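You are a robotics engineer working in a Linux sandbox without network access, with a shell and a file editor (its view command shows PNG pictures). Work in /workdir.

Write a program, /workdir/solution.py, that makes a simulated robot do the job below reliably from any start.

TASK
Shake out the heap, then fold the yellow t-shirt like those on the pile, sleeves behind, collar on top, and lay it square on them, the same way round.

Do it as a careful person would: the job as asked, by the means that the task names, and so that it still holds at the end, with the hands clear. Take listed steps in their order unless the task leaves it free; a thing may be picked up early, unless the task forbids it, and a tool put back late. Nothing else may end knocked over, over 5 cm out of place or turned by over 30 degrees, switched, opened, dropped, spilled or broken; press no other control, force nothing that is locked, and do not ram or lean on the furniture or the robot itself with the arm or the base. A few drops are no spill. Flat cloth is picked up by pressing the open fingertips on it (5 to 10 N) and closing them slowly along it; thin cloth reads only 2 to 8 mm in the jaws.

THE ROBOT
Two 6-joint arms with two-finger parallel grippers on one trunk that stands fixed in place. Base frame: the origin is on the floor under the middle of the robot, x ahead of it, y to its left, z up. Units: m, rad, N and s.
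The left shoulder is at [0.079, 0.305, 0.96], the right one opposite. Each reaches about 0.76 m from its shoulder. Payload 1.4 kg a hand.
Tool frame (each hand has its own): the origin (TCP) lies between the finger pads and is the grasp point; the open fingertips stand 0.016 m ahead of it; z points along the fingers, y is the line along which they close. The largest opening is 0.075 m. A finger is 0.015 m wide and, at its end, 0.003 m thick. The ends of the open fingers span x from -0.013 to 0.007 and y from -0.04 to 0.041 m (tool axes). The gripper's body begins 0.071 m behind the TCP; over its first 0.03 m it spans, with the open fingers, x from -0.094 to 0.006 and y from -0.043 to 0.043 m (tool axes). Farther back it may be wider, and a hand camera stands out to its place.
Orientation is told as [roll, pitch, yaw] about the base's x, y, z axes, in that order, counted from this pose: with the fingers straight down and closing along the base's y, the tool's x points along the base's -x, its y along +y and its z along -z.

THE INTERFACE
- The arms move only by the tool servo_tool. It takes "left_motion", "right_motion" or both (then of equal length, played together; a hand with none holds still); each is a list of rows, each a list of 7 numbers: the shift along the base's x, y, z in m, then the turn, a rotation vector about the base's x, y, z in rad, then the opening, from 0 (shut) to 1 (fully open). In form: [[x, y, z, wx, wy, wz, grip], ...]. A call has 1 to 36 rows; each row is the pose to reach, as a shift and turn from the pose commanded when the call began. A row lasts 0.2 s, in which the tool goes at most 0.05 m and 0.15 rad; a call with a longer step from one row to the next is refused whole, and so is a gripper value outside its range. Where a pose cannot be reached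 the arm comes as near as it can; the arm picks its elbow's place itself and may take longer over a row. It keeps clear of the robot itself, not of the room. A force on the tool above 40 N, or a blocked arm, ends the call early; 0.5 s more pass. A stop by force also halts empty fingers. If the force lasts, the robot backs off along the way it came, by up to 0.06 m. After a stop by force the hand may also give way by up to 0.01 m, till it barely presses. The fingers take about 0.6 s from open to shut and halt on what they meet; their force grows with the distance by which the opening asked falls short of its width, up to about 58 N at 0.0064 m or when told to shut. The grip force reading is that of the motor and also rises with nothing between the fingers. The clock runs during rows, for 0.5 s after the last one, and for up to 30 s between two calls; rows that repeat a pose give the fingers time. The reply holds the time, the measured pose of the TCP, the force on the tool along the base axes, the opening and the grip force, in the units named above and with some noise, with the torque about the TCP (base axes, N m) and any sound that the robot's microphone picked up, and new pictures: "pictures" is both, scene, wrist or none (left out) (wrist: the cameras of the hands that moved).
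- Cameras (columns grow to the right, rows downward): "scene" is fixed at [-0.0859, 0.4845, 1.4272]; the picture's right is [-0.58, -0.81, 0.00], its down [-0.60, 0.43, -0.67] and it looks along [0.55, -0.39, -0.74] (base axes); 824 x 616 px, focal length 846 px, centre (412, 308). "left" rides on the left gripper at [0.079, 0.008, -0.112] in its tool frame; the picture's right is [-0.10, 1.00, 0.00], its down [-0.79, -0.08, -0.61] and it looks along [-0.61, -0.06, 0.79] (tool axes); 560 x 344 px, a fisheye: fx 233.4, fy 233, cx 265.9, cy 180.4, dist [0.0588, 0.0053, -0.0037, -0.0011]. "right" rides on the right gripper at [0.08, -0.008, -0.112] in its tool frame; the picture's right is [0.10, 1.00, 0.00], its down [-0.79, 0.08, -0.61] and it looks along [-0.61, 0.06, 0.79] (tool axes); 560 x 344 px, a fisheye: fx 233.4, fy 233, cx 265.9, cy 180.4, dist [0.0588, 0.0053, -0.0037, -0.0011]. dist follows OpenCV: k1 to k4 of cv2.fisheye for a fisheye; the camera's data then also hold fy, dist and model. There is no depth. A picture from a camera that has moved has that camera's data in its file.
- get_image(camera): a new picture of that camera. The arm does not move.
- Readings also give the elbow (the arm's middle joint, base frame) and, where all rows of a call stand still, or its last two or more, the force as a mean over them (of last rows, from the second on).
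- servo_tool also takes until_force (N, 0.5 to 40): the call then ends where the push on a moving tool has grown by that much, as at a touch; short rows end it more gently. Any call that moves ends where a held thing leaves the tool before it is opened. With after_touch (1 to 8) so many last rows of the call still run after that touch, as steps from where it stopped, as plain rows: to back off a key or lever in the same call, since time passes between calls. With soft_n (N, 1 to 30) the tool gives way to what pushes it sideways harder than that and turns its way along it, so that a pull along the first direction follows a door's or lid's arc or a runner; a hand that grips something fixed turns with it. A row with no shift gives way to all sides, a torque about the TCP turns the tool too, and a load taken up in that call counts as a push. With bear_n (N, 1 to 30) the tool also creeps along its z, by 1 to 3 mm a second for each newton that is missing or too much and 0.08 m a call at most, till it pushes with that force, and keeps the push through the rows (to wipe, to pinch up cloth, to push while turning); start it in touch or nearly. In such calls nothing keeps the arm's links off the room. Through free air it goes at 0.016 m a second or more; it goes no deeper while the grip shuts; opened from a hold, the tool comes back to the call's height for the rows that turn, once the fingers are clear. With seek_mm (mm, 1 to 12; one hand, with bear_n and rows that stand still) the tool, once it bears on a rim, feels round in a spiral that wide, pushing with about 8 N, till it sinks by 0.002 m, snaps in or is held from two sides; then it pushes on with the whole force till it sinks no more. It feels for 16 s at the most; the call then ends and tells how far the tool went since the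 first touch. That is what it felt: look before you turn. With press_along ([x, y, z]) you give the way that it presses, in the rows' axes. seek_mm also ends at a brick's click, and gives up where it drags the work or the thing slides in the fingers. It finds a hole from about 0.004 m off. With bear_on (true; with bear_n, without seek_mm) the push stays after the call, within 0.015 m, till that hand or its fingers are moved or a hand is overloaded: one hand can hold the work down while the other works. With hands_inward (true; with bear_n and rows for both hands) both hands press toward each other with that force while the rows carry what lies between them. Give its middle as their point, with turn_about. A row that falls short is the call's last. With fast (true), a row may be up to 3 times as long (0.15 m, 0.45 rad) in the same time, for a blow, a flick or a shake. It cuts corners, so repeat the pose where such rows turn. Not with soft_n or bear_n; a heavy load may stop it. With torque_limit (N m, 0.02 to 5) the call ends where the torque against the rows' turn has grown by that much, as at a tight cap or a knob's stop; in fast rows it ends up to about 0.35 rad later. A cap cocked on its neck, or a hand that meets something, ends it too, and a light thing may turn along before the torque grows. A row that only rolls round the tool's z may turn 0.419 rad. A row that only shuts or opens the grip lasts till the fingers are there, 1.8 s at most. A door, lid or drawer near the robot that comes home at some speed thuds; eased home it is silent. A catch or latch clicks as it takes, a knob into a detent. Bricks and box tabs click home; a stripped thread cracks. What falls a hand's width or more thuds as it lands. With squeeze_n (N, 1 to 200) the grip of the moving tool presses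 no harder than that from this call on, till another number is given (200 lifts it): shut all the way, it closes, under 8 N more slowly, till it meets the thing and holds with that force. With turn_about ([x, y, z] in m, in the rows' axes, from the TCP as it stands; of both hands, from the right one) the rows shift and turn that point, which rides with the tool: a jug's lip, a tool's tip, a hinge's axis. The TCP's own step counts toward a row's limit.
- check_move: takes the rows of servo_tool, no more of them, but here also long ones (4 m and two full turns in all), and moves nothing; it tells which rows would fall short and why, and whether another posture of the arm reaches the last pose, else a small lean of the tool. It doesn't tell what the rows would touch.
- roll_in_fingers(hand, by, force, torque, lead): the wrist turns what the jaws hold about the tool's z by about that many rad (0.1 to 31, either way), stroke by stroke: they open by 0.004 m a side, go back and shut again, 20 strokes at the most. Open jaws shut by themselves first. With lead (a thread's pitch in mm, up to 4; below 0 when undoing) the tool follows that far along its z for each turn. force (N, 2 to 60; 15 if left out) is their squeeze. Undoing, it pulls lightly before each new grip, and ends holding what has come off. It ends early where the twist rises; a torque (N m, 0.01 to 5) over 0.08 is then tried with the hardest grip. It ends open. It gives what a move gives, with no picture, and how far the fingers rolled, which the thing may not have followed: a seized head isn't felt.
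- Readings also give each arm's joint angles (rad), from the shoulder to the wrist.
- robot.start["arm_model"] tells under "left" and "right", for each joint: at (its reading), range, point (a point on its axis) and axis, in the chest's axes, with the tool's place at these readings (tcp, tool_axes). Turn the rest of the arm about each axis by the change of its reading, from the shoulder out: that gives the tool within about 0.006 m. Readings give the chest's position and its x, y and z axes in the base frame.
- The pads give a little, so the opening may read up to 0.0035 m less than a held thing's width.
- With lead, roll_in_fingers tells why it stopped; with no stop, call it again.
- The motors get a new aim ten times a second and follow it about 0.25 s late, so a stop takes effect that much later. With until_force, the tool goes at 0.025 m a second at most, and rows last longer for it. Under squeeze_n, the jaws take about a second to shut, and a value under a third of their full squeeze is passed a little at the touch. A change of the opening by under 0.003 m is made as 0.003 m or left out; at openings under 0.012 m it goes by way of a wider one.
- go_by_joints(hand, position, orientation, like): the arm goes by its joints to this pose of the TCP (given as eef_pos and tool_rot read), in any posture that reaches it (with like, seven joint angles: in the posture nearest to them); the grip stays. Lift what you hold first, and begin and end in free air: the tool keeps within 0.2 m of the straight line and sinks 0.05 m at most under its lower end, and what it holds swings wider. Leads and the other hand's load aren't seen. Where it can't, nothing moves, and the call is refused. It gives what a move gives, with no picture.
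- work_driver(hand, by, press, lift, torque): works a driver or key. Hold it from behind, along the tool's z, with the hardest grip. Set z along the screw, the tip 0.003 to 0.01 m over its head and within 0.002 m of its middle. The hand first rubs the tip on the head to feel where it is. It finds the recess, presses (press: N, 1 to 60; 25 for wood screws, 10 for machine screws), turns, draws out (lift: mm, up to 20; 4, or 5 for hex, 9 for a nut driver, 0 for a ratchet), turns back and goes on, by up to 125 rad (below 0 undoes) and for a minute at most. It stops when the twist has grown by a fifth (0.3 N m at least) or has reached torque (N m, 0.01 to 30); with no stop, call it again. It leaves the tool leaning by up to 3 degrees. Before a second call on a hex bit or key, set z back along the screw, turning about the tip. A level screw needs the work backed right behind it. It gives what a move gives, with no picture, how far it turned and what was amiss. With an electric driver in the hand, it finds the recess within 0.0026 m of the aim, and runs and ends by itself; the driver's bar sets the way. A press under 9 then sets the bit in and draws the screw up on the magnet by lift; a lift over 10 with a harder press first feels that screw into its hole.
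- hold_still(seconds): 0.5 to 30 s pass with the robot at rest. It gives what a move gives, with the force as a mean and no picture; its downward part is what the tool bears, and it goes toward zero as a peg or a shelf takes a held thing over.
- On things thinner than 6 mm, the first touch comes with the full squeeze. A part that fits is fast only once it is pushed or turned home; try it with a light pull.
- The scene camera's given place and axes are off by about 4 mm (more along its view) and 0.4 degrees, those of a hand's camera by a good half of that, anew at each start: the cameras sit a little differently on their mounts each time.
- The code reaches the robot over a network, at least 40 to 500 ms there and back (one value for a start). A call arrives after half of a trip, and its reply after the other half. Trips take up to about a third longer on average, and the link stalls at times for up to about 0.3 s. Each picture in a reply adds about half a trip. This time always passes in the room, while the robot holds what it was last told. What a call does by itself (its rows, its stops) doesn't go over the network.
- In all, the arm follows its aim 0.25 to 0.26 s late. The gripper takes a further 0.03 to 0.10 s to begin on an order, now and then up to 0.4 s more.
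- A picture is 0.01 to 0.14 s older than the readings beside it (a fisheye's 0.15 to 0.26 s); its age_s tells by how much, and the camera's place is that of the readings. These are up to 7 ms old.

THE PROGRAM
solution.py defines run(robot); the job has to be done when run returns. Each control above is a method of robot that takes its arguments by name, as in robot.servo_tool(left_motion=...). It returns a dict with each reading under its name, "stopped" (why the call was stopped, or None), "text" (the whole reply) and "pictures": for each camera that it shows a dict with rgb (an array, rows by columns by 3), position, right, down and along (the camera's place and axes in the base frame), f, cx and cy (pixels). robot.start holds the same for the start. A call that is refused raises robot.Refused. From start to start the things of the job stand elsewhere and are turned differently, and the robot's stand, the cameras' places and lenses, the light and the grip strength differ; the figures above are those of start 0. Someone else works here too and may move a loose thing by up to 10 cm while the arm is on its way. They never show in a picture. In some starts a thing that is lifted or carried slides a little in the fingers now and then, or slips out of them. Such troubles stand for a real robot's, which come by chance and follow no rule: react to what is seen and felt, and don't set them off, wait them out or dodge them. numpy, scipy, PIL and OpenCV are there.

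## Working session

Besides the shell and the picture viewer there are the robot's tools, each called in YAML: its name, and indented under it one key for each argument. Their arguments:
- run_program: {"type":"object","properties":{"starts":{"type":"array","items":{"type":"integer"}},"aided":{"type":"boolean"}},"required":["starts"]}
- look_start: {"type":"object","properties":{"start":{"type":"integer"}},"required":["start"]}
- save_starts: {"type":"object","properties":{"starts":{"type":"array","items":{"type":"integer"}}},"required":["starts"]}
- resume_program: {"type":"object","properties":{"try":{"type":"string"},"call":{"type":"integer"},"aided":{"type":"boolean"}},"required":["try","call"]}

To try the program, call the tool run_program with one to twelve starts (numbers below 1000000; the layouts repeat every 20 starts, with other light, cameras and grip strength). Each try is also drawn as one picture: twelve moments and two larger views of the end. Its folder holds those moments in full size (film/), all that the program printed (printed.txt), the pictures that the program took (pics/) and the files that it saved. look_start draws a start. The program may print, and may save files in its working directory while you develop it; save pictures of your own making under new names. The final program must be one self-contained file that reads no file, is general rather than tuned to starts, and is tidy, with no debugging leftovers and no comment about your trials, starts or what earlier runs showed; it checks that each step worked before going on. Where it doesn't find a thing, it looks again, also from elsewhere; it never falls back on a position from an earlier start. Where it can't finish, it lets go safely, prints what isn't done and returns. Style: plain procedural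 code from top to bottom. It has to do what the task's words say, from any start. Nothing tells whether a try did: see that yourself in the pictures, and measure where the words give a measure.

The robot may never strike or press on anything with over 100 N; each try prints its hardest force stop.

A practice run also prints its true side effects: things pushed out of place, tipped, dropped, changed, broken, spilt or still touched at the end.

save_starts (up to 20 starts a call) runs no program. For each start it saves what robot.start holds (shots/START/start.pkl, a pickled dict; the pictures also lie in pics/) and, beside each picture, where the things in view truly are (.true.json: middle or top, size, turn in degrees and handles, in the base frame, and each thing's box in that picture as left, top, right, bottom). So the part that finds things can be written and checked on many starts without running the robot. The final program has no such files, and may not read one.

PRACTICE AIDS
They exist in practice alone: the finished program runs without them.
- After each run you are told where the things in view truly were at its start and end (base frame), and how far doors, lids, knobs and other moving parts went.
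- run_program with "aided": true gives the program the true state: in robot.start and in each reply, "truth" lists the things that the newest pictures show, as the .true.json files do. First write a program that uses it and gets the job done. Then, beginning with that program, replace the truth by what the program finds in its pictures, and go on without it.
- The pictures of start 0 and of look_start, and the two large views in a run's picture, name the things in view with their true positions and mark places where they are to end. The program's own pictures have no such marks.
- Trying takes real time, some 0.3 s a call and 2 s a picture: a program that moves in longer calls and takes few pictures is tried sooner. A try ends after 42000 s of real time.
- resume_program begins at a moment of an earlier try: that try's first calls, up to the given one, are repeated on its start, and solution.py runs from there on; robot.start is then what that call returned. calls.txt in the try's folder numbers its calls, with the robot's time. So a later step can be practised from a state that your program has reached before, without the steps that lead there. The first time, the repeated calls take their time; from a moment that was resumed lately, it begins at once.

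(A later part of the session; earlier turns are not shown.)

```bash
cd /workdir/dev; wc -l m1.py m2.py devlog.py m3.py m4.py x_pinch.py v.py; cat mk.sh; cat v.py; cat x_pinch.py
```

```text
  360 m1.py
  263 m2.py
   19 devlog.py
  180 m3.py
  408 m4.py
   29 x_pinch.py
    1 v.py
 1260 total
#!/bin/bash
cd /workdir/dev; f=""; for n in m1 m2 devlog m3 m4 "$@"; do f="$f $n.py"; done; cat $f > ../solution.py
V = dict(bite=0.052, scoop=0.0, full=True, trail=0.14)


def run(robot):
    S.update(robot=robot, reply=robot.start, grip={h: 0.1 for h in HANDS}, weight=np.eye(3) / 0.01 ** 2,
             pile=(np.array([0.067, 0.587]), unit([0.684, 0.729])))
    S["evidence"] = S["weight"] @ [0.018, -0.009, 0.019]
    S["origin"] = {h: measured(h) for h in HANDS}
    view = read_view([picture("left", "flipped")], TABLE_Z + 0.015)
    S.update(V)
    folded = find_folded(view, "yellow", np.pi + np.arange(-1, 1.01, 0.1))
    length = np.ptp(local(view["outline"], folded)[:, 1])
    edge = world([V.get("u", 0), ends_at(view, folded, 0)[0] + V.get("inset", 0)], folded)
    roll = wrap(bearing(folded[1]) + np.pi / 2 - azimuth("left", edge))
    bite = pinch(view, {"left": (edge, folded[1])}, V["bite"], rolls={"left": roll}, doubt=0.02, scoop=V["scoop"])
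    snap("left", "pinched"); snap("scene", "pinched")
    if V.get("full"):
        tow(-folded[1], S["pile"])
        snap("left", "towing"); snap("scene", "towing")
        set_down(S["pile"], (FOLDED_LENGTH + length) / 2 + 0.011 - bite - V.get("inset", 0))
        snap("left", "released")
        look(spin_for(S["pile"][0]), "flipped")
    else:
        p, R = measured("left")
        for z, back in ((0.09, 0.02),):
            play({"left": line(S["origin"]["left"], pose_at("left", p + at(-back * folded[1], z), split(R)[0]), 0, 0.03)})
            snap("left", "lifted"); snap("scene", "lifted")
    print([l[l.find("open"):][:11] for l in open("log.txt") if " open " in l])
```

```bash
cd /workdir/dev; cat m1.py
```

```text
"""Shakes out the yellow t-shirt, folds it and lays it on the pile.

The shirt is lifted, shaken and laid out until it lies flat on its front. Both sides are folded
onto its back and the hem onto the shoulders. It is then turned over and drawn onto the pile.
"""
import itertools
import math
import pickle  #DEV
import time  #DEV

import cv2
import numpy as np
from scipy.ndimage import gaussian_filter1d, maximum_filter1d
from scipy.optimize import least_squares
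from scipy.spatial.transform import Rotation
np.set_printoptions(precision=3, suppress=True, linewidth=200)  #DEV

# The robot
HANDS = ("left", "right")
BASE = {"left": np.array([0.06, 0.3, 0.96]), "right": np.array([0.06, -0.3, 0.96])}
LOW = np.array([-2.5, -1.5, 0.06, -1.51, -1.5, -2.03])
HIGH = np.array([2.5, 2.03, 3.03, 1.51, 1.5, 2.03])
UP = np.array([0.0, 0.0, 1.0])
DOWN = np.diag([-1.0, 1.0, -1.0])
TOOL = np.array([0.044, 0.0, 0.1663])
WIDEST = 0.075
BEAM = (np.array([-0.166, -0.435, 0.8]), np.array([0.166, 0.435, 0.86]))
SHELL = np.array([[x, side * y, z, radius] for side in (1, -1) for x, y, z, radius in (
    (0.005, 0.02, 0.01, 0.002), (0.004, 0.03, -0.043, 0.005), (-0.039, 0.018, -0.034, 0.015), (0.091, 0, -0.119, 0.01),
    (-0.004, 0.035, -0.065, 0.01), (-0.076, 0.025, -0.067, 0.023), (-0.049, 0, -0.144, 0.026))])
TIPS = np.array([[0.007, 0, 0.016], [-0.013, 0, 0.016]])
HULL = np.array([[x, y, -0.071] for x in (-0.094, 0.006) for y in (-0.055, 0, 0.055)]
                + [[x, y, -0.035] for x in (-0.045, 0.007) for y in (-0.05, 0, 0.05)]
                + [[x, y, z] for x in (0.062, 0.1) for y in (-0.022, 0.022) for z in (-0.095, -0.13)])
FINGER = np.array([[0.008, -0.001, 0.018], [0.008, 0.005, 0.018], [-0.014, -0.001, 0.018], [-0.014, 0.005, 0.018],
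                   [0.008, -0.001, -0.065], [0.008, 0.03, -0.045], [0.008, 0.03, -0.065], [-0.07, -0.001, -0.05],
                   [-0.07, 0.03, -0.05]])
PALM = np.array([[x, y, z] for x in (0.008, -0.02, -0.09) for y in (-0.046, 0.046) for z in (-0.06, -0.085)])
LOOKOUT = np.array([-0.12, -0.04, 1.02, 1.38, -0.07, -1.88])
CLOSING = ((0.5, 0.3, 0.25), (0.75, 0.7, 0.5), (0.9, 1, 0.75), (1, 1, 1), (1, 1, 1))
LEANS = sorted(itertools.product(np.arange(-2, 2, 0.08), repeat=2), key=np.linalg.norm)[:1400]

# The table and the shirts
TABLE_Z = 0.74
WALL = (np.array([0.7071, -0.7071]), 0.575)
PILE_Z = 0.782
TOW_Z = PILE_Z + 0.073
SHIRT_WIDTH, SHIRT_LENGTH = 0.31, 0.425
FOLDED_WIDTH, FOLDED_LENGTH = 0.189, 0.229
PRINT_OFFSET = 0.035
RUNWAY = (np.array([0.245, 0.25]), np.array([0.946, -0.324]))

# The map of the table as seen from above
CELL = 0.002
CORNER = np.array([-0.25, -0.25])
GRID = np.stack(np.meshgrid(np.arange(-0.25, 0.95, CELL), np.arange(-0.25, 1.1, CELL)), -1)

S = {}


class Trouble(Exception):
    """A step did not work."""


def log(*a):  #DEV
    with open("log.txt", "a") as f:  #DEV
        print(*a, file=f)  #DEV
#DEV
#DEV
# ---------------------------------------------------------------- geometry

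def rot(v):
    return cv2.Rodrigues(np.asarray(v, float))[0]


def rotvec(R):
    return Rotation.from_matrix(R).as_rotvec()


def norm(v):
    return np.linalg.norm(v, axis=-1)


def unit(v):
    return np.asarray(v, float) / (norm(v) + 1e-12)


def wrap(a):
    return (a + np.pi) % (2 * np.pi) - np.pi


def at(xy, z):
    return np.array([xy[0], xy[1], z])


def heading(a):
    return np.stack([np.cos(a), np.sin(a)], -1)


def bearing(v):
    return math.atan2(v[1], v[0])


def left_of(v):
    return np.stack([-v[..., 1], v[..., 0]], -1)


def local(points, frame):
    """A frame is an origin and a direction; gives how far the points lie to its left and along it."""
    return (points - frame[0]) @ np.array([left_of(frame[1]), frame[1]]).T


def world(points, frame):
    return frame[0] + np.asarray(points) @ np.array([left_of(frame[1]), frame[1]])


def off_pile(points, pile):
    """How far the points lie outside of the pile's edges."""
    return norm(np.maximum(np.abs(local(points, pile)) - [FOLDED_WIDTH / 2, FOLDED_LENGTH / 2], 0))


def ground(xy):
    return PILE_Z if S["pile"] and off_pile(xy, S["pile"]) < 0.01 else TABLE_Z


# ---------------------------------------------------------------- the arms

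def forward(hand, q):
    out = at(heading(q[0]), 0)
    a = q[1] + q[2] + q[3]
    upper, fore, last, across = (math.sin(b) * out + math.cos(b) * UP
                                 for b in (q[1], q[1] + q[2] - 0.24, a, a + np.pi / 2))
    wrist = BASE[hand] + 0.02 * out + 0.264 * upper + 0.2522 * fore + 0.074 * last
    R = np.column_stack([across, np.cross(UP, out), last]) @ rot([-q[4], 0, 0]) @ rot([0, 0, q[5]])
    return wrist + R @ TOOL, R


def inverse(hand, p, R):
    """The joint angles for a pose, whatever their ranges."""
    w = p - R @ TOOL - BASE[hand]
    az = bearing(w)
    out, side = at(heading(az), 0), at(heading(az + np.pi / 2), 0)
    a = math.atan2(R[:, 2] @ out, R[2, 2])
    if a < -0.6:
        a += 2 * np.pi
    across = math.cos(a) * out - math.sin(a) * UP
    r, h = w @ out - 0.02 - 0.074 * math.sin(a), w[2] - 0.074 * math.cos(a)
    c = min(1, max(-1, (r * r + h * h - 0.264 ** 2 - 0.2522 ** 2) / (2 * 0.264 * 0.2522)))
    bend = math.acos(c)
    first = math.atan2(r, h) - math.atan2(0.2522 * math.sin(bend), 0.264 + 0.2522 * c)
    return np.array([az, first, bend + 0.24, a - first - bend - 0.24, math.asin(min(1, max(-1, R[:, 2] @ side))),
                     math.atan2(-(across @ R[:, 1]), across @ R[:, 0])])


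def azimuth(hand, p):
    return bearing(p[:2] - BASE[hand][:2])


def posed(yaw, lean):
    """The tool turned by yaw, its fingers leaning toward the level vector lean by its length."""
    return rot([lean[1], -lean[0], 0]) @ rot(yaw * UP) @ DOWN


def split(R):
    """The yaw and the lean of an orientation."""
    lean = unit(R[:2, 2]) * math.acos(np.clip(-R[2, 2], -1, 1))
    return bearing((rot([-lean[1], lean[0], 0]) @ R @ DOWN)[:, 0]), lean


def room(p, R):
    """How far the gripper stays from the beam, the shoulders and the wall."""
    x, y, z = balls = (p + SHELL[:, :3] @ R.T).T
    to_beam = norm(np.maximum(np.maximum(BEAM[0] - balls.T, balls.T - BEAM[1]), 0))
    to_shoulder = norm(np.column_stack([x, np.abs(y), np.maximum(z - 0.02, 0.96)]) - BASE["left"]) - 0.065
    return (np.min([to_beam, to_shoulder, WALL[1] - WALL[0] @ [x, y]], 0) - SHELL[:, 3]).min()


def allowed(hand, p, R, floor=TABLE_Z, slack=0.0):
    """Whether the arm reaches the pose with the gripper clear of the table, the wall and the robot."""
    q = inverse(hand, p, R)
    return (q[2] > 0.55 + 14 * slack and np.all(q > LOW + slack) and np.all(q < HIGH - slack)
            and p[2] + (HULL @ R[2]).min() > floor + 0.012 and room(p, R) > 0.008 + 0.4 * slack)


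def clearance(poses):
    """About how much room is left between the two arms."""
    parts = []
    for hand, (p, R) in poses.items():
        q = inverse(hand, p, R)
        elbow = BASE[hand] + at((0.02 + 0.264 * math.sin(q[1])) * heading(q[0]), 0.264 * math.cos(q[1]))
        joints = [BASE[hand], elbow, p - R @ TOOL, p + R @ [-0.044, 0, -0.09]]
        links = np.vstack([np.linspace(a, b, 10) for a, b in zip(joints, joints[1:])])
        parts.append((np.vstack([links, p + HULL @ R.T]), np.r_[[0.035] * len(links), [0] * len(HULL)]))
    (a, thick_a), (b, thick_b) = parts
    return (norm(a[:, None] - b) - thick_a[:, None] - thick_b).min()


def pose_at(hand, p, yaw, lean=(0, 0), slack=0.01):
    """A pose at p, or else just above it, with the yaw and the lean nearest to those wished."""
    az = azimuth(hand, p)
    yaw = az + np.clip(wrap(yaw - az), -1.8, 1.8)
    for rise in np.arange(0, 0.1, 0.015):
        for extra in LEANS:
            R = posed(yaw, np.add(lean, extra))
            if allowed(hand, p + rise * UP, R, slack=slack):
                return p + rise * UP, R
    raise Trouble("a place is out of reach")


def turned_yaw(hand, p, turn):
    """The yaw at p for a hand that turns by so much on its way there, as far as its wrist allows."""
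    here, R = measured(hand)
    roll = wrap(split(R)[0] - azimuth(hand, here)) + turn + azimuth(hand, here) - azimuth(hand, p)
    return azimuth(hand, p) + np.clip(roll, -1.8, 1.8)


def lifted(hand, pose, rise):
    return pose_at(hand, pose[0] + rise * UP, *split(pose[1]))


def stance(hand, edge, way, bite, lean=(0, 0), roll=0.0, dip=0.09):
    """How to stand on the cloth with one fingertip bite inside its edge and the other one outside; or None.

    Gives place, orientation, closing direction and opening. The outer finger dips a little lower, so that
    it scoops the cloth toward the inner one. Where the edge is too far away the bite goes deeper.
    """
    best = None
    for depth in bite + np.array([0, 0.012, 0.025, 0.04]):
        spot, opening = edge + depth * way, min(depth + 0.018, WIDEST)
        az = azimuth(hand, spot)
        for off, flip in itertools.product(sorted(np.arange(-1.4, 1.41, 0.1), key=abs), (0, np.pi)):
            axis = heading(bearing(way) + off)
            yaw = az + wrap(bearing(axis) + np.pi / 2 + flip - az)
            wish = heading(yaw) @ lean
            for tilt in sorted(np.arange(-0.77, 0.78, 0.07), key=lambda t: abs(t - wish)):
                cost = (abs(off) + 0.6 * abs(tilt - wish) + 3 * max(abs(tilt) - 0.57, 0) + 0.15 * abs(yaw - az - roll)
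                        + 25 * (depth - bite))
                if best and cost >= best[0]:
                    continue
                R = rot(dip * np.cross(at(axis, 0), UP)) @ posed(yaw, tilt * heading(yaw))
                tips = TIPS @ R.T
                lowest = np.average(tips, 0, np.exp(-(tips[:, 2] - tips[:, 2].min()) / 0.004))
                p = at(spot - opening / 2 * axis - lowest[:2], ground(spot) - tips[:, 2].min())
                if (allowed(hand, p, R, slack=0.02) and allowed(hand, p + 0.04 * UP, R)
                        and allowed(hand, p + at(opening / 2 * axis, -0.015), R, floor=0, slack=0.01)):
                    best = (cost, p, R, axis, opening)
                    break
    return best and best[1:]


def measured(hand):
    reply = S["reply"]
    return np.array(reply[hand + "_eef_pos"]), Rotation.from_euler("xyz", reply[hand + "_tool_rot"]).as_matrix() @ DOWN


def fingertips(hand):
    p, R = measured(hand)
    return p + 0.016 * R[:, 2]


def holds(hand, least=0.0005):
    return S["grip"][hand] == 0 and least < S["reply"][hand + "_opening"] < 0.035


def play(paths, rest=0, pressing=False, **options):
    """paths: hand -> rows of place, orientation and grip. So many rows of rest follow.

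    A move counts from where the hand stands, or from its last command if it is pressing on something.
    """
    count = max(map(len, paths.values())) + rest
    paths = {h: [(*S["origin"][h], None)] + rows + rows[-1:] * (count - len(rows)) for h, rows in paths.items()}
    for i in range(0, count, 36):
        motions, goals = {}, {h: rows[i:i + 37][-1] for h, rows in paths.items()}
        for h, rows in paths.items():
            p0, R0, _ = rows[i]
            motions[h + "_motion"] = [[*map(float, p - p0), *map(float, rotvec(R @ R0.T)), float(g)]
                                      for p, R, g in rows[i + 1:i + 37]]
        t0 = time.time()  #DEV
        try:
            S["reply"] = S["robot"].servo_tool(**motions, **options)
        except S["robot"].Refused as refusal:
            raise Trouble(f"a move was refused: {refusal}")
        for h, (p, R, g) in goals.items():  #DEV
            r, m = S["reply"], measured(h)  #DEV
            log("  t=%.1f (%.0fs)" % (r["t"], time.time() - t0), h, "to", p, "y%.1f" % split(R)[0], np.round(split(R)[1], 1), "err", m[0] - p, rotvec(m[1] @ R.T), "F", r[h + "_force"], "open", r[h + "_opening"], r["stopped"] or "", [v for k, v in r.items() if k.startswith(h + " hand")] or "", r.get("sound", ""))  #DEV
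        for h, (p, R, grip) in goals.items():
            S["grip"][h], S["origin"][h] = grip, measured(h)
        if S["reply"]["stopped"]:
            raise Trouble(f"a move was stopped: {S['reply']['stopped']}")
        if any(norm(measured(h)[0] - p) > 0.045 or norm(rotvec(measured(h)[1] @ R.T)) > 0.3 for h, (p, R, _) in goals.items()):
            raise Trouble("an arm fell short of its goal")
        if pressing:
            S["origin"].update({h: goal[:2] for h, goal in goals.items()})


def line(a, b, grip, step=0.04, least=1):
    turn = rotvec(b[1] @ a[1].T)
    n = max(least, math.ceil(norm(b[0] - a[0]) / step), math.ceil(norm(turn) / 0.13))
    return [(a[0] + (b[0] - a[0]) * k / n, rot(turn * k / n) @ a[1], grip) for k in range(1, n + 1)]


def into_rows(paths, grip, step):
    """Cuts finely drawn paths of equal length into the rows of a move."""
    costs = [[max(norm(b[0] - a[0]) / step, norm(rotvec(b[1] @ a[1].T)) / 0.14, 1e-6) for a, b in zip(path, path[1:])]
             for path in paths.values()]
    clock = np.concatenate([[0], np.cumsum(np.max(costs, 0))])
    marks = np.interp(np.linspace(0, clock[-1], math.ceil(clock[-1]) + 1)[1:], clock, np.arange(len(clock)))
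    rows = {h: [] for h in paths}
    for (h, path), mark in itertools.product(paths.items(), marks):
        i = min(int(mark), len(path) - 2)
        (p, R), (p1, R1) = path[i:i + 2]
        rows[h].append((p + (p1 - p) * (mark - i), rot(rotvec(R1 @ R.T) * (mark - i)) @ R, grip))
    return rows


def swing(hand, goal, grip):
    """Rows that take an empty hand to the goal by its joints."""
    start = S["origin"][hand]
    joints = np.linspace(inverse(hand, *start), inverse(hand, *goal), 25)[1:-1]
    return into_rows({hand: [start] + [forward(hand, q) for q in joints] + [goal]}, grip, 0.047)[hand]


def carry_path(hand, points, R_end, counts):
    """Poses through the points that lean outward as far as the arm needs."""
    p0, R0 = S["origin"][hand]
    (yaw0, lean0), (yaw1, lean1) = split(R0), split(R_end)
    yaw0 = azimuth(hand, p0) + wrap(yaw0 - azimuth(hand, p0))
    yaw1 = azimuth(hand, points[-1]) + wrap(yaw1 - azimuth(hand, points[-1]))
    legs = [np.linspace(a, b, n + 1)[1:] for a, b, n in zip([p0] + points, points, counts)]
    places = np.vstack([p0] + legs)
    outward = np.array([azimuth(hand, p) for p in places])
    yaws = np.clip(np.linspace(yaw0, yaw1, len(places)), outward - 1.9, outward + 1.9)
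    leans = np.linspace(lean0, lean1, len(places))
    needs = [0]
    for p, yaw, lean, out in zip(places[1:], yaws[1:], leans[1:], heading(outward[1:])):
        fitting = (e + 0.03 * (e > 0) for e in np.arange(0, 2.1, 0.04) if allowed(hand, p, posed(yaw, lean + e * out)))
        needs.append(next(fitting, needs[-1]))
    gone = np.concatenate([[0], np.cumsum(norm(np.diff(places, axis=0)))])
    path = [(p0, R0)]
    for p, yaw, lean, out, need, s in list(zip(places, yaws, leans, heading(outward), needs, gone))[1:]:
        early = min(np.max(needs - 3 * np.abs(gone - s)), 6 * s, 6 * (gone[-1] - s))
        R = posed(yaw, lean + max(early, need) * out)
        path.append((p, R if allowed(hand, p, R) else posed(yaw, lean + need * out)))
    return path


def move_held(rows, **options):
    play(rows, **options)
    if not all(map(holds, rows)):
        raise Trouble("the shirt slipped out of the fingers")


def carry(plans, step=0.047):
    """plans: hand -> (places on the way, last pose). The hands pass their places together."""
    points = {h: [*via, end[0]] for h, (via, end) in plans.items()}
    legs = np.max([norm(np.diff([S["origin"][h][0]] + points[h], axis=0)) for h in plans], 0)
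    counts = np.maximum(np.ceil(legs / 0.012).astype(int), 2)
    move_held(into_rows({h: carry_path(h, points[h], end[1], counts) for h, (_, end) in plans.items()}, 0, step))
```

```bash
cd /workdir/dev; cat m2.py; cat devlog.py
```

```text
# ---------------------------------------------------------------- seeing

def cells(xy):
    return (np.asarray(xy) - CORNER) / CELL


def disc(radius):
    size = 2 * round(radius / CELL) + 1
    return cv2.getStructuringElement(cv2.MORPH_ELLIPSE, (size, size))


def grown(mask, radius):
    return cv2.dilate(mask.astype(np.uint8), disc(radius)) > 0


def sample(image, points):
    where = cells(points).astype(np.float32)
    return cv2.remap(image.astype(np.float32), where[..., 0], where[..., 1], cv2.INTER_LINEAR)


def project(cam, points, widest=1.08):
    x, y, z = np.moveaxis((points - cam["position"]) @ cam["axes"], -1, 0)
    r = np.hypot(x, y) + 1e-9
    a = np.arctan2(r, z)
    bent = np.where(a < widest, a * np.polyval([*cam["dist"][::-1], 1], a * a), 50) / r
    return np.stack([cam["cx"] + cam["f"] * bent * x, cam["cy"] + cam["fy"] * bent * y], -1)


def picture(hand, tag=""):
    """A new picture from the hand's camera, with the gripper blacked out."""
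    reply = S["robot"].get_image(camera=hand)
    keep(hand, tag, reply)  #DEV
    cam = dict(reply["pictures"][hand])
    p, R = measured(hand)
    cam.update(rgb=np.maximum(cam["rgb"], 1), position=np.array(cam["position"]), tcp=p,
               axes=np.column_stack([cam["right"], cam["down"], cam["along"]]))
    finger = FINGER + [0, S["reply"][hand + "_opening"] / 2, 0]
    for part in (finger, finger * [1, -1, 1], PALM):
        cv2.fillConvexPoly(cam["rgb"], cv2.convexHull(np.int32(project(cam, p + part @ R.T, 3))), (0, 0, 0))
    return cam


def from_above(cam, z, turn=(0, 0, 0)):
    """The picture as a map, if all lay at the height z and the hand were off by turn (camera axes)."""
    points = (np.dstack([GRID, np.full(GRID.shape[:2], z)]) - cam["tcp"]) @ rot(cam["axes"] @ turn) + cam["tcp"]
    pixels = project(cam, points).astype(np.float32)
    top = cv2.remap(cam["rgb"], pixels[..., 0], pixels[..., 1], cv2.INTER_LINEAR)
    return top * ~grown(top.max(-1) == 0, CELL)[..., None]


def colours(top):
    """Masks of the yellow cloth, the bare wood, the blue print and pale things."""
    rgb = cv2.GaussianBlur(top.astype(np.float32), (0, 0), 0.8) + 4
    red, green = np.log(rgb[..., 0] / rgb[..., 1]), np.log(rgb[..., 1] / rgb[..., 2])
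    score = green - 2 * red
    lit = (rgb.max(-1) > 28) & (top.max(-1) > 0)
    warm = lit & (red > 0.14) & (green > 0.18) & (score < 0.15)
    cast, warmth = -0.15, 0.7
    if warm.sum() > 500:
        cast, warmth = np.clip(np.median(score[warm]), -0.35, 0.05), np.median((red + green)[warm])
    sure = lit & (score > cast + 0.45) & (green > 0.6)
    margin = np.clip(0.36 * (np.median(score[sure]) - cast), 0.22, 0.45) if sure.sum() > 100 else 0.35
    yellow = lit & (score > cast + margin) & (green > 0.42) & (red > -0.1)
    blue = lit & (red < -0.2) & (green < 0.25) & (rgb[..., 1] > 50)
    pale = lit & ~blue & (red + green < warmth - 0.33) & (rgb[..., 1] > 70)
    return dict(yellow=yellow, blue=blue, pale=pale, wood=lit & ~yellow & ~pale & (red > 0.14) & (green > 0.18))


def largest(mask):
    """The outline of the mask's largest patch, and the patch with its holes filled."""
    mask = cv2.morphologyEx(mask.astype(np.uint8), cv2.MORPH_OPEN, disc(0.003))
    found = cv2.findContours(mask, cv2.RETR_EXTERNAL, cv2.CHAIN_APPROX_NONE)[0]
    if not found:
        return np.zeros((0, 2)), mask > 0
    best = max(found, key=cv2.contourArea)
    return best[:, 0] * CELL + CORNER, cv2.drawContours(np.zeros_like(mask), [best], -1, 1, -1) > 0


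def read_view(cams, z):
    """A map from pictures of the lookout posture, with the shirt's patch and outline."""
    turn = np.linalg.solve(S["weight"], S["evidence"])
    top = from_above(cams[0], z, turn)
    for cam in cams[1:]:
        top = np.where(top.any(-1, keepdims=True), top, from_above(cam, z, turn))
    view = dict(colours(top), cam=cams[0], z=z, turn=turn, unseen=~top.any(-1), light=top[..., :2].mean(-1))
    view["top"] = top  #DEV
    patch = largest(view["yellow"])[1]
    view["outline"], view["patch"] = largest(view["yellow"] | (view["blue"] & grown(patch, 0.02)))
    return view


def shift_of(view, cam, xy, reach):
    """How far the cloth round xy lies in a close picture from where the view has it, and how well the two agree."""
    close = colours(from_above(cam, view["z"]))
    steps = np.arange(-0.11, 0.111, CELL)
    wider = np.arange(-0.11 - reach, 0.111 + reach, CELL)
    window, area = (np.stack(np.meshgrid(s, s), -1) for s in (steps, wider))
    votes = sample(close["yellow"] | close["blue"], xy + window) - sample(close["wood"], xy + window)
    votes *= np.exp(-0.5 * (norm(window) / 0.05) ** 2).astype(np.float32)
    fit = cv2.matchTemplate(2 * sample(view["patch"], xy + area) - 1, votes, cv2.TM_CCORR)
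    shifts = window[0, 0] - area[:fit.shape[0], :fit.shape[1]]
    best = np.unravel_index(np.argmax(fit - 200 * (norm(shifts) / reach) ** 2), fit.shape)
    return shifts[best], fit[best] / (np.abs(votes).sum() + 1)


def learn(view, xy, shift, doubt):
    """Refines the estimate of how far the hand is really turned in the lookout posture."""
    cam, point = view["cam"], at(xy, view["z"])
    ray = point - cam["position"]
    moves = np.cross(cam["axes"].T, point - cam["tcp"])
    J = (moves - np.outer(moves[:, 2] / ray[2], ray))[:, :2].T
    S["weight"] = S["weight"] + J.T @ J / doubt ** 2
    S["evidence"] = S["evidence"] + J.T @ (shift + J @ view["turn"]) / doubt ** 2


def share(mask, frame, across, along):
    """The part of a rectangle in the frame that the mask covers."""
    return sample(mask, world(np.stack(np.meshgrid(np.linspace(*across, 40), np.linspace(*along, 40)), -1), frame)).mean()


def find_tips(view):
    """The corners and ends of the cloth, sharpest first: place, the way into the cloth, and bluntness."""
    outline, kernel = view["outline"], disc(0.035).astype(np.float32)
    blunt = sample(cv2.filter2D(view["patch"].astype(np.float32), -1, kernel / kernel.sum()), outline[None])[0]
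    cloth = GRID[view["patch"]]
    tips = []
    for i in np.argsort(blunt):
        near = norm(outline - outline[i]) < 0.025
        if (blunt[i] < 0.42 or not tips) and blunt[i] <= blunt[near].min() and all(norm(outline[i] - t[0]) > 0.02 for t in tips):
            tips.append((outline[i], unit(cloth[norm(cloth - outline[i]) < 0.05].mean(0) - outline[i]), blunt[i]))
    return tips


def stitches(view, frame, across):
    """How plainly a dark line of stitches runs along the edge on which the frame stands."""
    strip = world(np.stack(np.meshgrid(np.linspace(*across, 80), np.arange(-0.03, 0.08, 0.001)), -1), frame)
    edge = gaussian_filter1d((1 - sample(view["patch"], strip)[:59]).sum(0), 3).round().astype(int)
    light = np.log(5 + np.take_along_axis(sample(view["light"], strip), edge + np.arange(8, 29)[:, None], 0))
    dark = maximum_filter1d((light[:-8] + light[8:]) / 2 - light[4:-4], 3, axis=0)[1:-1]
    return np.quantile(dark, 0.2, axis=1).max()


def find_hem(view, tips, expected):
    """The frame on the middle of the hem that points into the shirt, and the hem's width; or None.

    A doubtful hem counts if it lies at an expected place.
    """
    best, patch = (0.8, None), view["patch"]
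    for (right, _, blunt_right), (left, _, blunt_left) in itertools.permutations(tips, 2):
        half = norm(left - right) / 2
        if not 0.115 < half < 0.175:
            continue
        frame = ((left + right) / 2, -left_of(unit(left - right)))
        middle = (0.03 - half, half - 0.03)
        body = share(patch, frame, middle, (0.025, 0.13)) - share(patch, frame, (-half, half), (-0.06, -0.02))
        if body < 0.85:
            continue
        straight = share(patch, frame, middle, (0.003, 0.015)) - share(patch, frame, middle, (-0.015, -0.003))
        beside = max(share(patch, frame, (s * (half + 0.025), s * (half + 0.06)), (-0.03, 0.12)) for s in (1, -1))
        score = (body + 0.3 * straight - 0.6 * beside - 3 * abs(2 * half - SHIRT_WIDTH) - max(blunt_left, blunt_right)
                 + 8 * min(stitches(view, frame, middle), 0.05) + 0.3 * any(norm(frame[0] - xy) < 0.06 for xy in expected))
        log("   hem?", right, left, "score %.2f body %.2f straight %.2f beside %.2f width %.3f seam %.3f" % (score, body, straight, beside, 2 * half, stitches(view, frame, middle)))  #DEV
        if score > best[0]:
            best = (score, (frame, 2 * half))
    return best[1]


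def square_up(view, frame, sides):
    """Fits the frame to the hem and to the given sides of the shirt."""
    for window in (0.04, 0.025, 0.015):
        u, w = local(view["outline"], frame).T
        rows, gaps = [[1, 0, 0], [0, 1, 0], [0, 0, 0.5]], [0, 0, 0]
        for i in np.flatnonzero((np.abs(u) < 0.08 + 0.02 * len(sides)) & (np.abs(w) < window)):
            rows.append([0, 1, -u[i]])
            gaps.append(w[i])
        for side in sides:
            for i in np.flatnonzero((np.abs(u - side * SHIRT_WIDTH / 2) < window) & (w > 0.03) & (w < 0.21)):
                rows.append([1, 0, w[i]])
                gaps.append(u[i] - side * SHIRT_WIDTH / 2)
        across, along, turn = np.linalg.lstsq(np.array(rows), np.array(gaps), rcond=None)[0]
        frame = (world([across, along], frame), heading(bearing(frame[1]) + turn))
    return frame


def follow(before, frame, view, side):
    """Finds a frame of an earlier view again, by the part of the outline that a fold on this side leaves alone."""
    def window(margin):
        return np.stack(np.meshgrid(np.arange(-140 - margin, 141 + margin), np.arange(-135 - margin, 136 + margin)), -1) * CELL

    centre = np.array([0, SHIRT_LENGTH / 2])
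    middle = (world(centre, frame), frame[1])
    rim = grown(before["patch"], 0.02) & grown(~before["patch"], 0.02)
    votes = sample((2.0 * before["patch"] - 1) * rim, world(window(0), middle)) * (side * window(0)[..., 0] < 0.06)
    best = (0.6, None)
    for way in heading(bearing(frame[1]) + np.radians(np.arange(-15, 15.1, 1))):
        fit = cv2.matchTemplate(2 * sample(view["patch"], world(window(55), (middle[0], way))) - 1, votes, cv2.TM_CCORR)
        row, column = np.unravel_index(fit.argmax(), fit.shape)
        if fit.max() / np.abs(votes).sum() > best[0]:
            origin = world((np.array([column, row]) - 55) * CELL - centre, (middle[0], way))
            best = (fit.max() / np.abs(votes).sum(), (origin, way))
    log("FOLLOW", best)  #DEV
    if not best[1]:
        raise Trouble("the shirt has lost its shape")
    return best[1]


def outermost(view, frame, side, along):
    """The point of the outline that lies farthest out on one side, within a stretch of the frame."""
    u, w = local(view["outline"], frame).T
    inside = (w > along[0]) & (w < along[1])
    if not inside.any():
        raise Trouble("the shirt is not where it lay")
    far = np.max(side * u[inside])
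    return np.array([side * far, np.median(w[inside & (side * u > far - 0.005)])])


def ends_at(view, frame, across):
    """Where the cloth begins and ends along the frame, on a line parallel to it."""
    u, w = local(view["outline"], frame).T
    w = w[np.abs(u - across) < 0.008]
    if not len(w):
        raise Trouble("the shirt is not where it lay")
    return w.min(), w.max()


def print_of(view, cloth):
    """The middle and the area of the blue print that lies on the given cloth."""
    count, labels, stats, middles = cv2.connectedComponentsWithStats(view["blue"].astype(np.uint8))
    for i in 1 + np.argsort(-stats[1:, cv2.CC_STAT_AREA])[:6]:
        blob = labels == i
        if cloth[grown(blob, 0.016) & ~grown(blob, 0.008)].mean() > 0.6:
            return middles[i] * CELL + CORNER, stats[i, cv2.CC_STAT_AREA] * CELL ** 2
    return None, 0.0


def fit_folded(votes, guesses, reach):
    """The frame, near one of the guesses, of the folded shirt's rectangle that takes in the most votes."""
    steps = np.arange(-0.13 - reach, 0.13 + reach, CELL)
    window = np.stack(np.meshgrid(steps, steps), -1)
    size = tuple(2 * round(s / 2 / CELL) + 1 for s in (FOLDED_WIDTH, FOLDED_LENGTH))
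    best = None
    for guess in guesses:
        score = cv2.GaussianBlur(cv2.blur(sample(votes, world(window, guess)), size), (0, 0), 3)
        score -= 0.01 * (norm(window) / reach) ** 2 + (norm(window) > reach)
        i = np.unravel_index(score.argmax(), score.shape)
        if best is None or score[i] > best[0]:
            best = (score[i], (world(window[i], guess), guess[1]))
    return best


def find_folded(view, colour, collars=np.arange(0, 6.28, 0.1)):
    """The frame on the middle of a folded shirt of that colour that points to its collar; or None."""
    spot, area = print_of(view, view[colour])
    if area < 0.001:
        return None
    votes = (view[colour] | view["blue"]) * 1.0 - view["wood"]
    _, frame = fit_folded(votes, [(spot + PRINT_OFFSET * way, way) for way in heading(collars)], 0.02)
    ways = heading(bearing(frame[1]) + np.radians(np.arange(-6, 6.1, 0.5)))
    score, frame = fit_folded(votes, [(frame[0], way) for way in ways], 0.03)
    log("FOLDED", colour, frame, "score %.2f print" % score, local(spot, frame), area)  #DEV
    return frame if score > 0.55 else None


def keep(hand, tag, r):  #DEV
    for t in r.get("truth") or []:  #DEV
        if t["name"].startswith("yellow"): S["truth"] = t  #DEV
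        if "white" in t["name"]: S["true pile"] = t  #DEV
    S["n"] = S.get("n", 0) + 1  #DEV
    r = {**S["reply"], **r}  #DEV
    d = dict(hand=hand, cam=r["pictures"][hand], truth=r.get("truth"), tag=tag, t=r["t"], eps=np.linalg.solve(S["weight"], S["evidence"]), weight=S["weight"], evidence=S["evidence"], pile=S.get("true pile"), frame=S.get("frame"))  #DEV
    if hand != "scene": d.update(pose=measured(hand), q=r[hand + "_joint angles"], opening=r[hand + "_opening"])  #DEV
    pickle.dump(d, open("shot_%03d_%03d_%s_%s.pkl" % (S["n"], int(r["t"]), hand, tag), "wb"))  #DEV
    t = S.get("truth", {})  #DEV
    for u in r.get("truth") or []:  #DEV
        if "folded" in u["name"] and tag != "hover": log("   ", u["name"], u["centre"], u["yaw"], u["tilt"])  #DEV
    if tag not in ("hover", "shut"): log("SNAP", S["n"], tag, hand, t.get("own_corners"), t.get("neck"), t.get("lies_open"), t.get("top_z"))  #DEV
#DEV
#DEV
def snap(hand, tag):  #DEV
    keep(hand, tag, S["robot"].get_image(camera=hand))  #DEV
#DEV
#DEV
```

```bash
cd /workdir/dev; cat m3.py
```

```text
# ---------------------------------------------------------------- looking and handling

def parking():
    return {"right": swing("right", pose_at("right", np.array([0.38, -0.23, 0.98]), 0.3), 0.1)}


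def look(spin, tag=""):
    """A picture from the left arm's lookout posture, turned by spin, with the right arm out of the way."""
    play({"left": swing("left", forward("left", LOOKOUT + [spin, 0, 0, 0, 0, 0]), 0.1), **parking()}, rest=2)
    return picture("left", tag)


def spin_for(xy):
    return float(np.clip(azimuth("left", xy) + 0.25, 0, 2.1))


def overview(tag, z=TABLE_Z + 0.004, spin=0.0):
    """A map with the whole shirt on it, from as many sides as that takes."""
    cams = []
    for extra in (0, 0.4, -0.35, 0.9, 1.6):
        cams.append(look(min(spin + extra, 2.3), tag if not cams else "more"))
        view = read_view(cams, z)
        found = view["patch"].sum() * CELL ** 2 > 0.01
        if found and (len(cams) > 2 or not (grown(view["patch"], 0.006) & view["unseen"]).any()):
            return view
    raise Trouble("the shirt is not to be seen")


def press_and_close(stances, scoop):
    """Presses the open fingertips on the cloth with about 8 N and closes them along it.

    The hand rolls by scoop meanwhile, which keeps the outer finger down on the table beside thick cloth.
    """
    rows, grips = {}, {h: opening / WIDEST for h, (*_, opening) in stances.items()}
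    for h, (p, R, _, _) in stances.items():
        high, near, deep = ((p + z * UP, R) for z in (0.032, 0.012, 0.007 * norm(R[:2, 2]) - 0.006))
        rows[h] = swing(h, high, grips[h]) + line(high, near, grips[h], 0.021) + line(near, deep, grips[h], 0.007)
    play(rows, pressing=True)
    for _ in range(4):
        lack = {h: 8 - S["reply"][h + "_force"][2] for h in stances}
        rows = {h: [(S["origin"][h][0] - np.clip(lack[h] / 1200, -0.008, 0.006) * UP, R, grips[h])]
                for h, (_, R, _, _) in stances.items() if not -7 < lack[h] < 3}
        if not rows:
            break
        play(rows, pressing=True)
    rows = {h: [] for h in stances}
    for (h, (_, R, axis, opening)), (slid, rolled, shut) in itertools.product(stances.items(), S.get("closing", CLOSING)):
        R_now = rot(scoop * rolled * np.cross(at(axis, 0), UP)) @ R
        p = S["origin"][h][0] + at(axis, 0) * opening / 2 * slid + 0.016 * (R - R_now)[:, 2]
        rows[h].append((p, R_now, grips[h] * (1 - shut)))
    while S.get("film") and len(rows["left"]) > 1:  #DEV
        snap("left", "closing"); play({"left": [rows["left"].pop(0)]}, pressing=True)  #DEV
    play(rows, pressing=True)


def pinch(view, grasps, bite=0.022, lean=0.0, rolls=None, doubt=0.01, scoop=0.0):
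    """grasps: hand -> (a point on the cloth's edge, the way into the cloth). Gives the bite that took hold.

    Each hand corrects its aim by a close picture. One that comes up empty looks again and bites deeper.
    """
    middle = np.mean([edge for edge, _ in grasps.values()], 0)
    shifts = {h: np.zeros(2) for h in grasps}
    rolls = dict(rolls or {h: 0 for h in grasps})

    def stance_of(h, depth=bite, dip=0.09):
        edge, way = grasps[h]
        found = stance(h, edge + shifts[h], way, depth, lean * unit(middle - edge), rolls[h], dip)
        if not found:
            raise Trouble("the shirt's edge is out of reach")
        rolls[h] = wrap(split(found[1])[0] - azimuth(h, found[0]))
        return found

    rows = {}
    for h in grasps:
        *pose, _, opening = stance_of(h)
        high = lifted(h, pose, 0.09)
        rows[h] = swing(h, high, opening / WIDEST) + line(high, lifted(h, pose, 0.06), opening / WIDEST, 0.03)
        log("PINCH", h, grasps[h], split(pose[1]), "r %.3f" % norm(pose[0][:2] - BASE[h][:2]), "opening %.3f" % opening)  #DEV
    for depth, dip in ((bite, S.get("dip", 0.09)), (bite + 0.013, 0.16), (bite + 0.026, 0.04)):
        play(rows, rest=1)
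        for h in rows:
            before = shifts[h]
            shifts[h], agreement = shift_of(view, picture(h, "hover"), grasps[h][0], 0.08)
            log("shift", h, shifts[h], "agree %.2f" % agreement)  #DEV
            if norm(shifts[h] - before) > 0.025:
                play({h: swing(h, lifted(h, stance_of(h)[:2], 0.06), S["grip"][h])}, rest=2)
                shifts[h], agreement = shift_of(view, picture(h, "hover"), grasps[h][0], 0.08)
                log("shift again", h, shifts[h], "agree %.2f" % agreement)  #DEV
            if agreement < 0.5:
                raise Trouble("the shirt is not where it lay")
            if depth == bite:
                learn(view, grasps[h][0], shifts[h], doubt if h == "left" else 2 * doubt)
        log("eps", np.linalg.solve(S["weight"], S["evidence"]))  #DEV
        press_and_close({h: stance_of(h, depth, dip) for h in rows}, scoop)
        rows = {h: line(S["origin"][h], lifted(h, measured(h), 0.07), 0.7, least=4) for h in rows if not holds(h, 0.0012)}
        if not rows:
            return depth
        log("EMPTY", list(rows))  #DEV
    raise Trouble("the fingers got no hold on the shirt")


def release(hands, away=(0, 0), opening=0.035, sweep=(0, 0)):
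    """Opens the hands and lifts them off. With sweep, they first stroke the edge that they held down flat."""
    rows, grip = {}, opening / WIDEST
    for h in hands:
        p, R = S["origin"][h]
        rows[h] = line((p, R), (p + (0.003 + opening / 2 * abs(R[2, 1])) * UP, R), grip, least=3)
        if norm(sweep):
            p, R = pose_at(h, p + at(sweep, 0.006), *split(R))
            rows[h] += line(rows[h][-1], (p, R), grip, 0.02)
        out = pose_at(h, p - (0.025 + 0.04 * norm(R[:2, 2])) * R[:, 2] + at(away, 0), *split(R))
        rows[h] += line(rows[h][-1], out, grip, 0.02) + line(out, lifted(h, out, 0.08), grip)
    play(rows)


def let_go():
    """Puts down what the hands still hold, well on the table, and takes them up from it."""
    for _ in range(3):
        try:
            high = [h for h in HANDS if holds(h) and fingertips(h)[2] > ground(fingertips(h)[:2]) + 0.07]
            if high:
                middle = np.mean([measured(h)[0] for h in high], 0)
                move = at([0.44, 0.28 if "left" in high else 0.15], middle[2]) - middle
                plans = {}
                for h in high:
                    p = measured(h)[0] + move
                    low = at(p, TABLE_Z + 0.05)
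                    plans[h] = ([p], pose_at(h, low, turned_yaw(h, low, 0)))
                carry(plans)
            busy = [h for h in HANDS if S["grip"][h] == 0 or fingertips(h)[2] < TABLE_Z + 0.09]
            if busy:
                release(busy)
            return
        except Trouble as trouble:
            print("While letting go:", trouble)
    play({h: [(*S["origin"][h], 0.5)] * 3 for h in HANDS})


def lay(tops, ends, height=0.042):
    """Lifts the shirt to the tops, shakes it there and draws it out over the table to the ends."""
    hands = list(tops)

    def yaw_for(h, places):
        if len(hands) == 1:
            return 0.0
        now = measured("left")[0] - measured("right")[0]
        return turned_yaw(h, places[h], wrap(bearing(places["left"] - places["right"]) - bearing(now)))

    drag = np.mean([ends[h] - tops[h][:2] for h in hands], 0)
    high = {h: pose_at(h, tops[h], yaw_for(h, tops)) for h in hands}
    low = {h: pose_at(h, at(ends[h], TABLE_Z + height), yaw_for(h, ends), -0.5 * unit(drag)) for h in hands}
    carry({h: ([measured(h)[0] + 0.1 * UP], high[h]) for h in hands})
    jerk = at(0.06 * unit(drag), -0.1)
    move_held({h: [(p + k * jerk, R, 0) for k in (1, 1, 0, 0, 1, 1, 0, 0, 0)] for h, (p, R) in high.items()}, fast=True)
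    snap("scene", "hang")  #DEV
    carry({h: ([at(tops[h], TABLE_Z + 0.028 + 0.9 * norm(drag))], low[h]) for h in hands})
    return unit(drag)


def both(middle, across, span):
    """Places for the two hands, span apart on a line in the direction across."""
    reach = np.zeros(len(middle))
    reach[:2] = span / 2 * heading(across)
    return {"left": middle + reach, "right": middle - reach}


def turn_over(hands, way, steps, lean, step):
    """Carries the held edge through steps of distance along way and height; the fingers end leaning back."""
    plans = {}
    for h in hands:
        R, tip = measured(h)[1], fingertips(h)
        yaw, tilt = split(R)
        kept = tilt - (tilt @ way) * way if len(hands) > 1 else np.zeros(2)
        tips = [tip + at(gone * way, height) for gone, height in steps]
        R_end = pose_at(h, tips[-1] + 0.016 * UP, yaw, kept - lean * way)[1]
        points = [p - 0.016 * unit(R[:, 2] + (R_end - R)[:, 2] * (k + 1) / len(tips)) for k, p in enumerate(tips)]
        plans[h] = (points[:-1], pose_at(h, points[-1], yaw, split(R_end)[1]))
    carry(plans, step)
```

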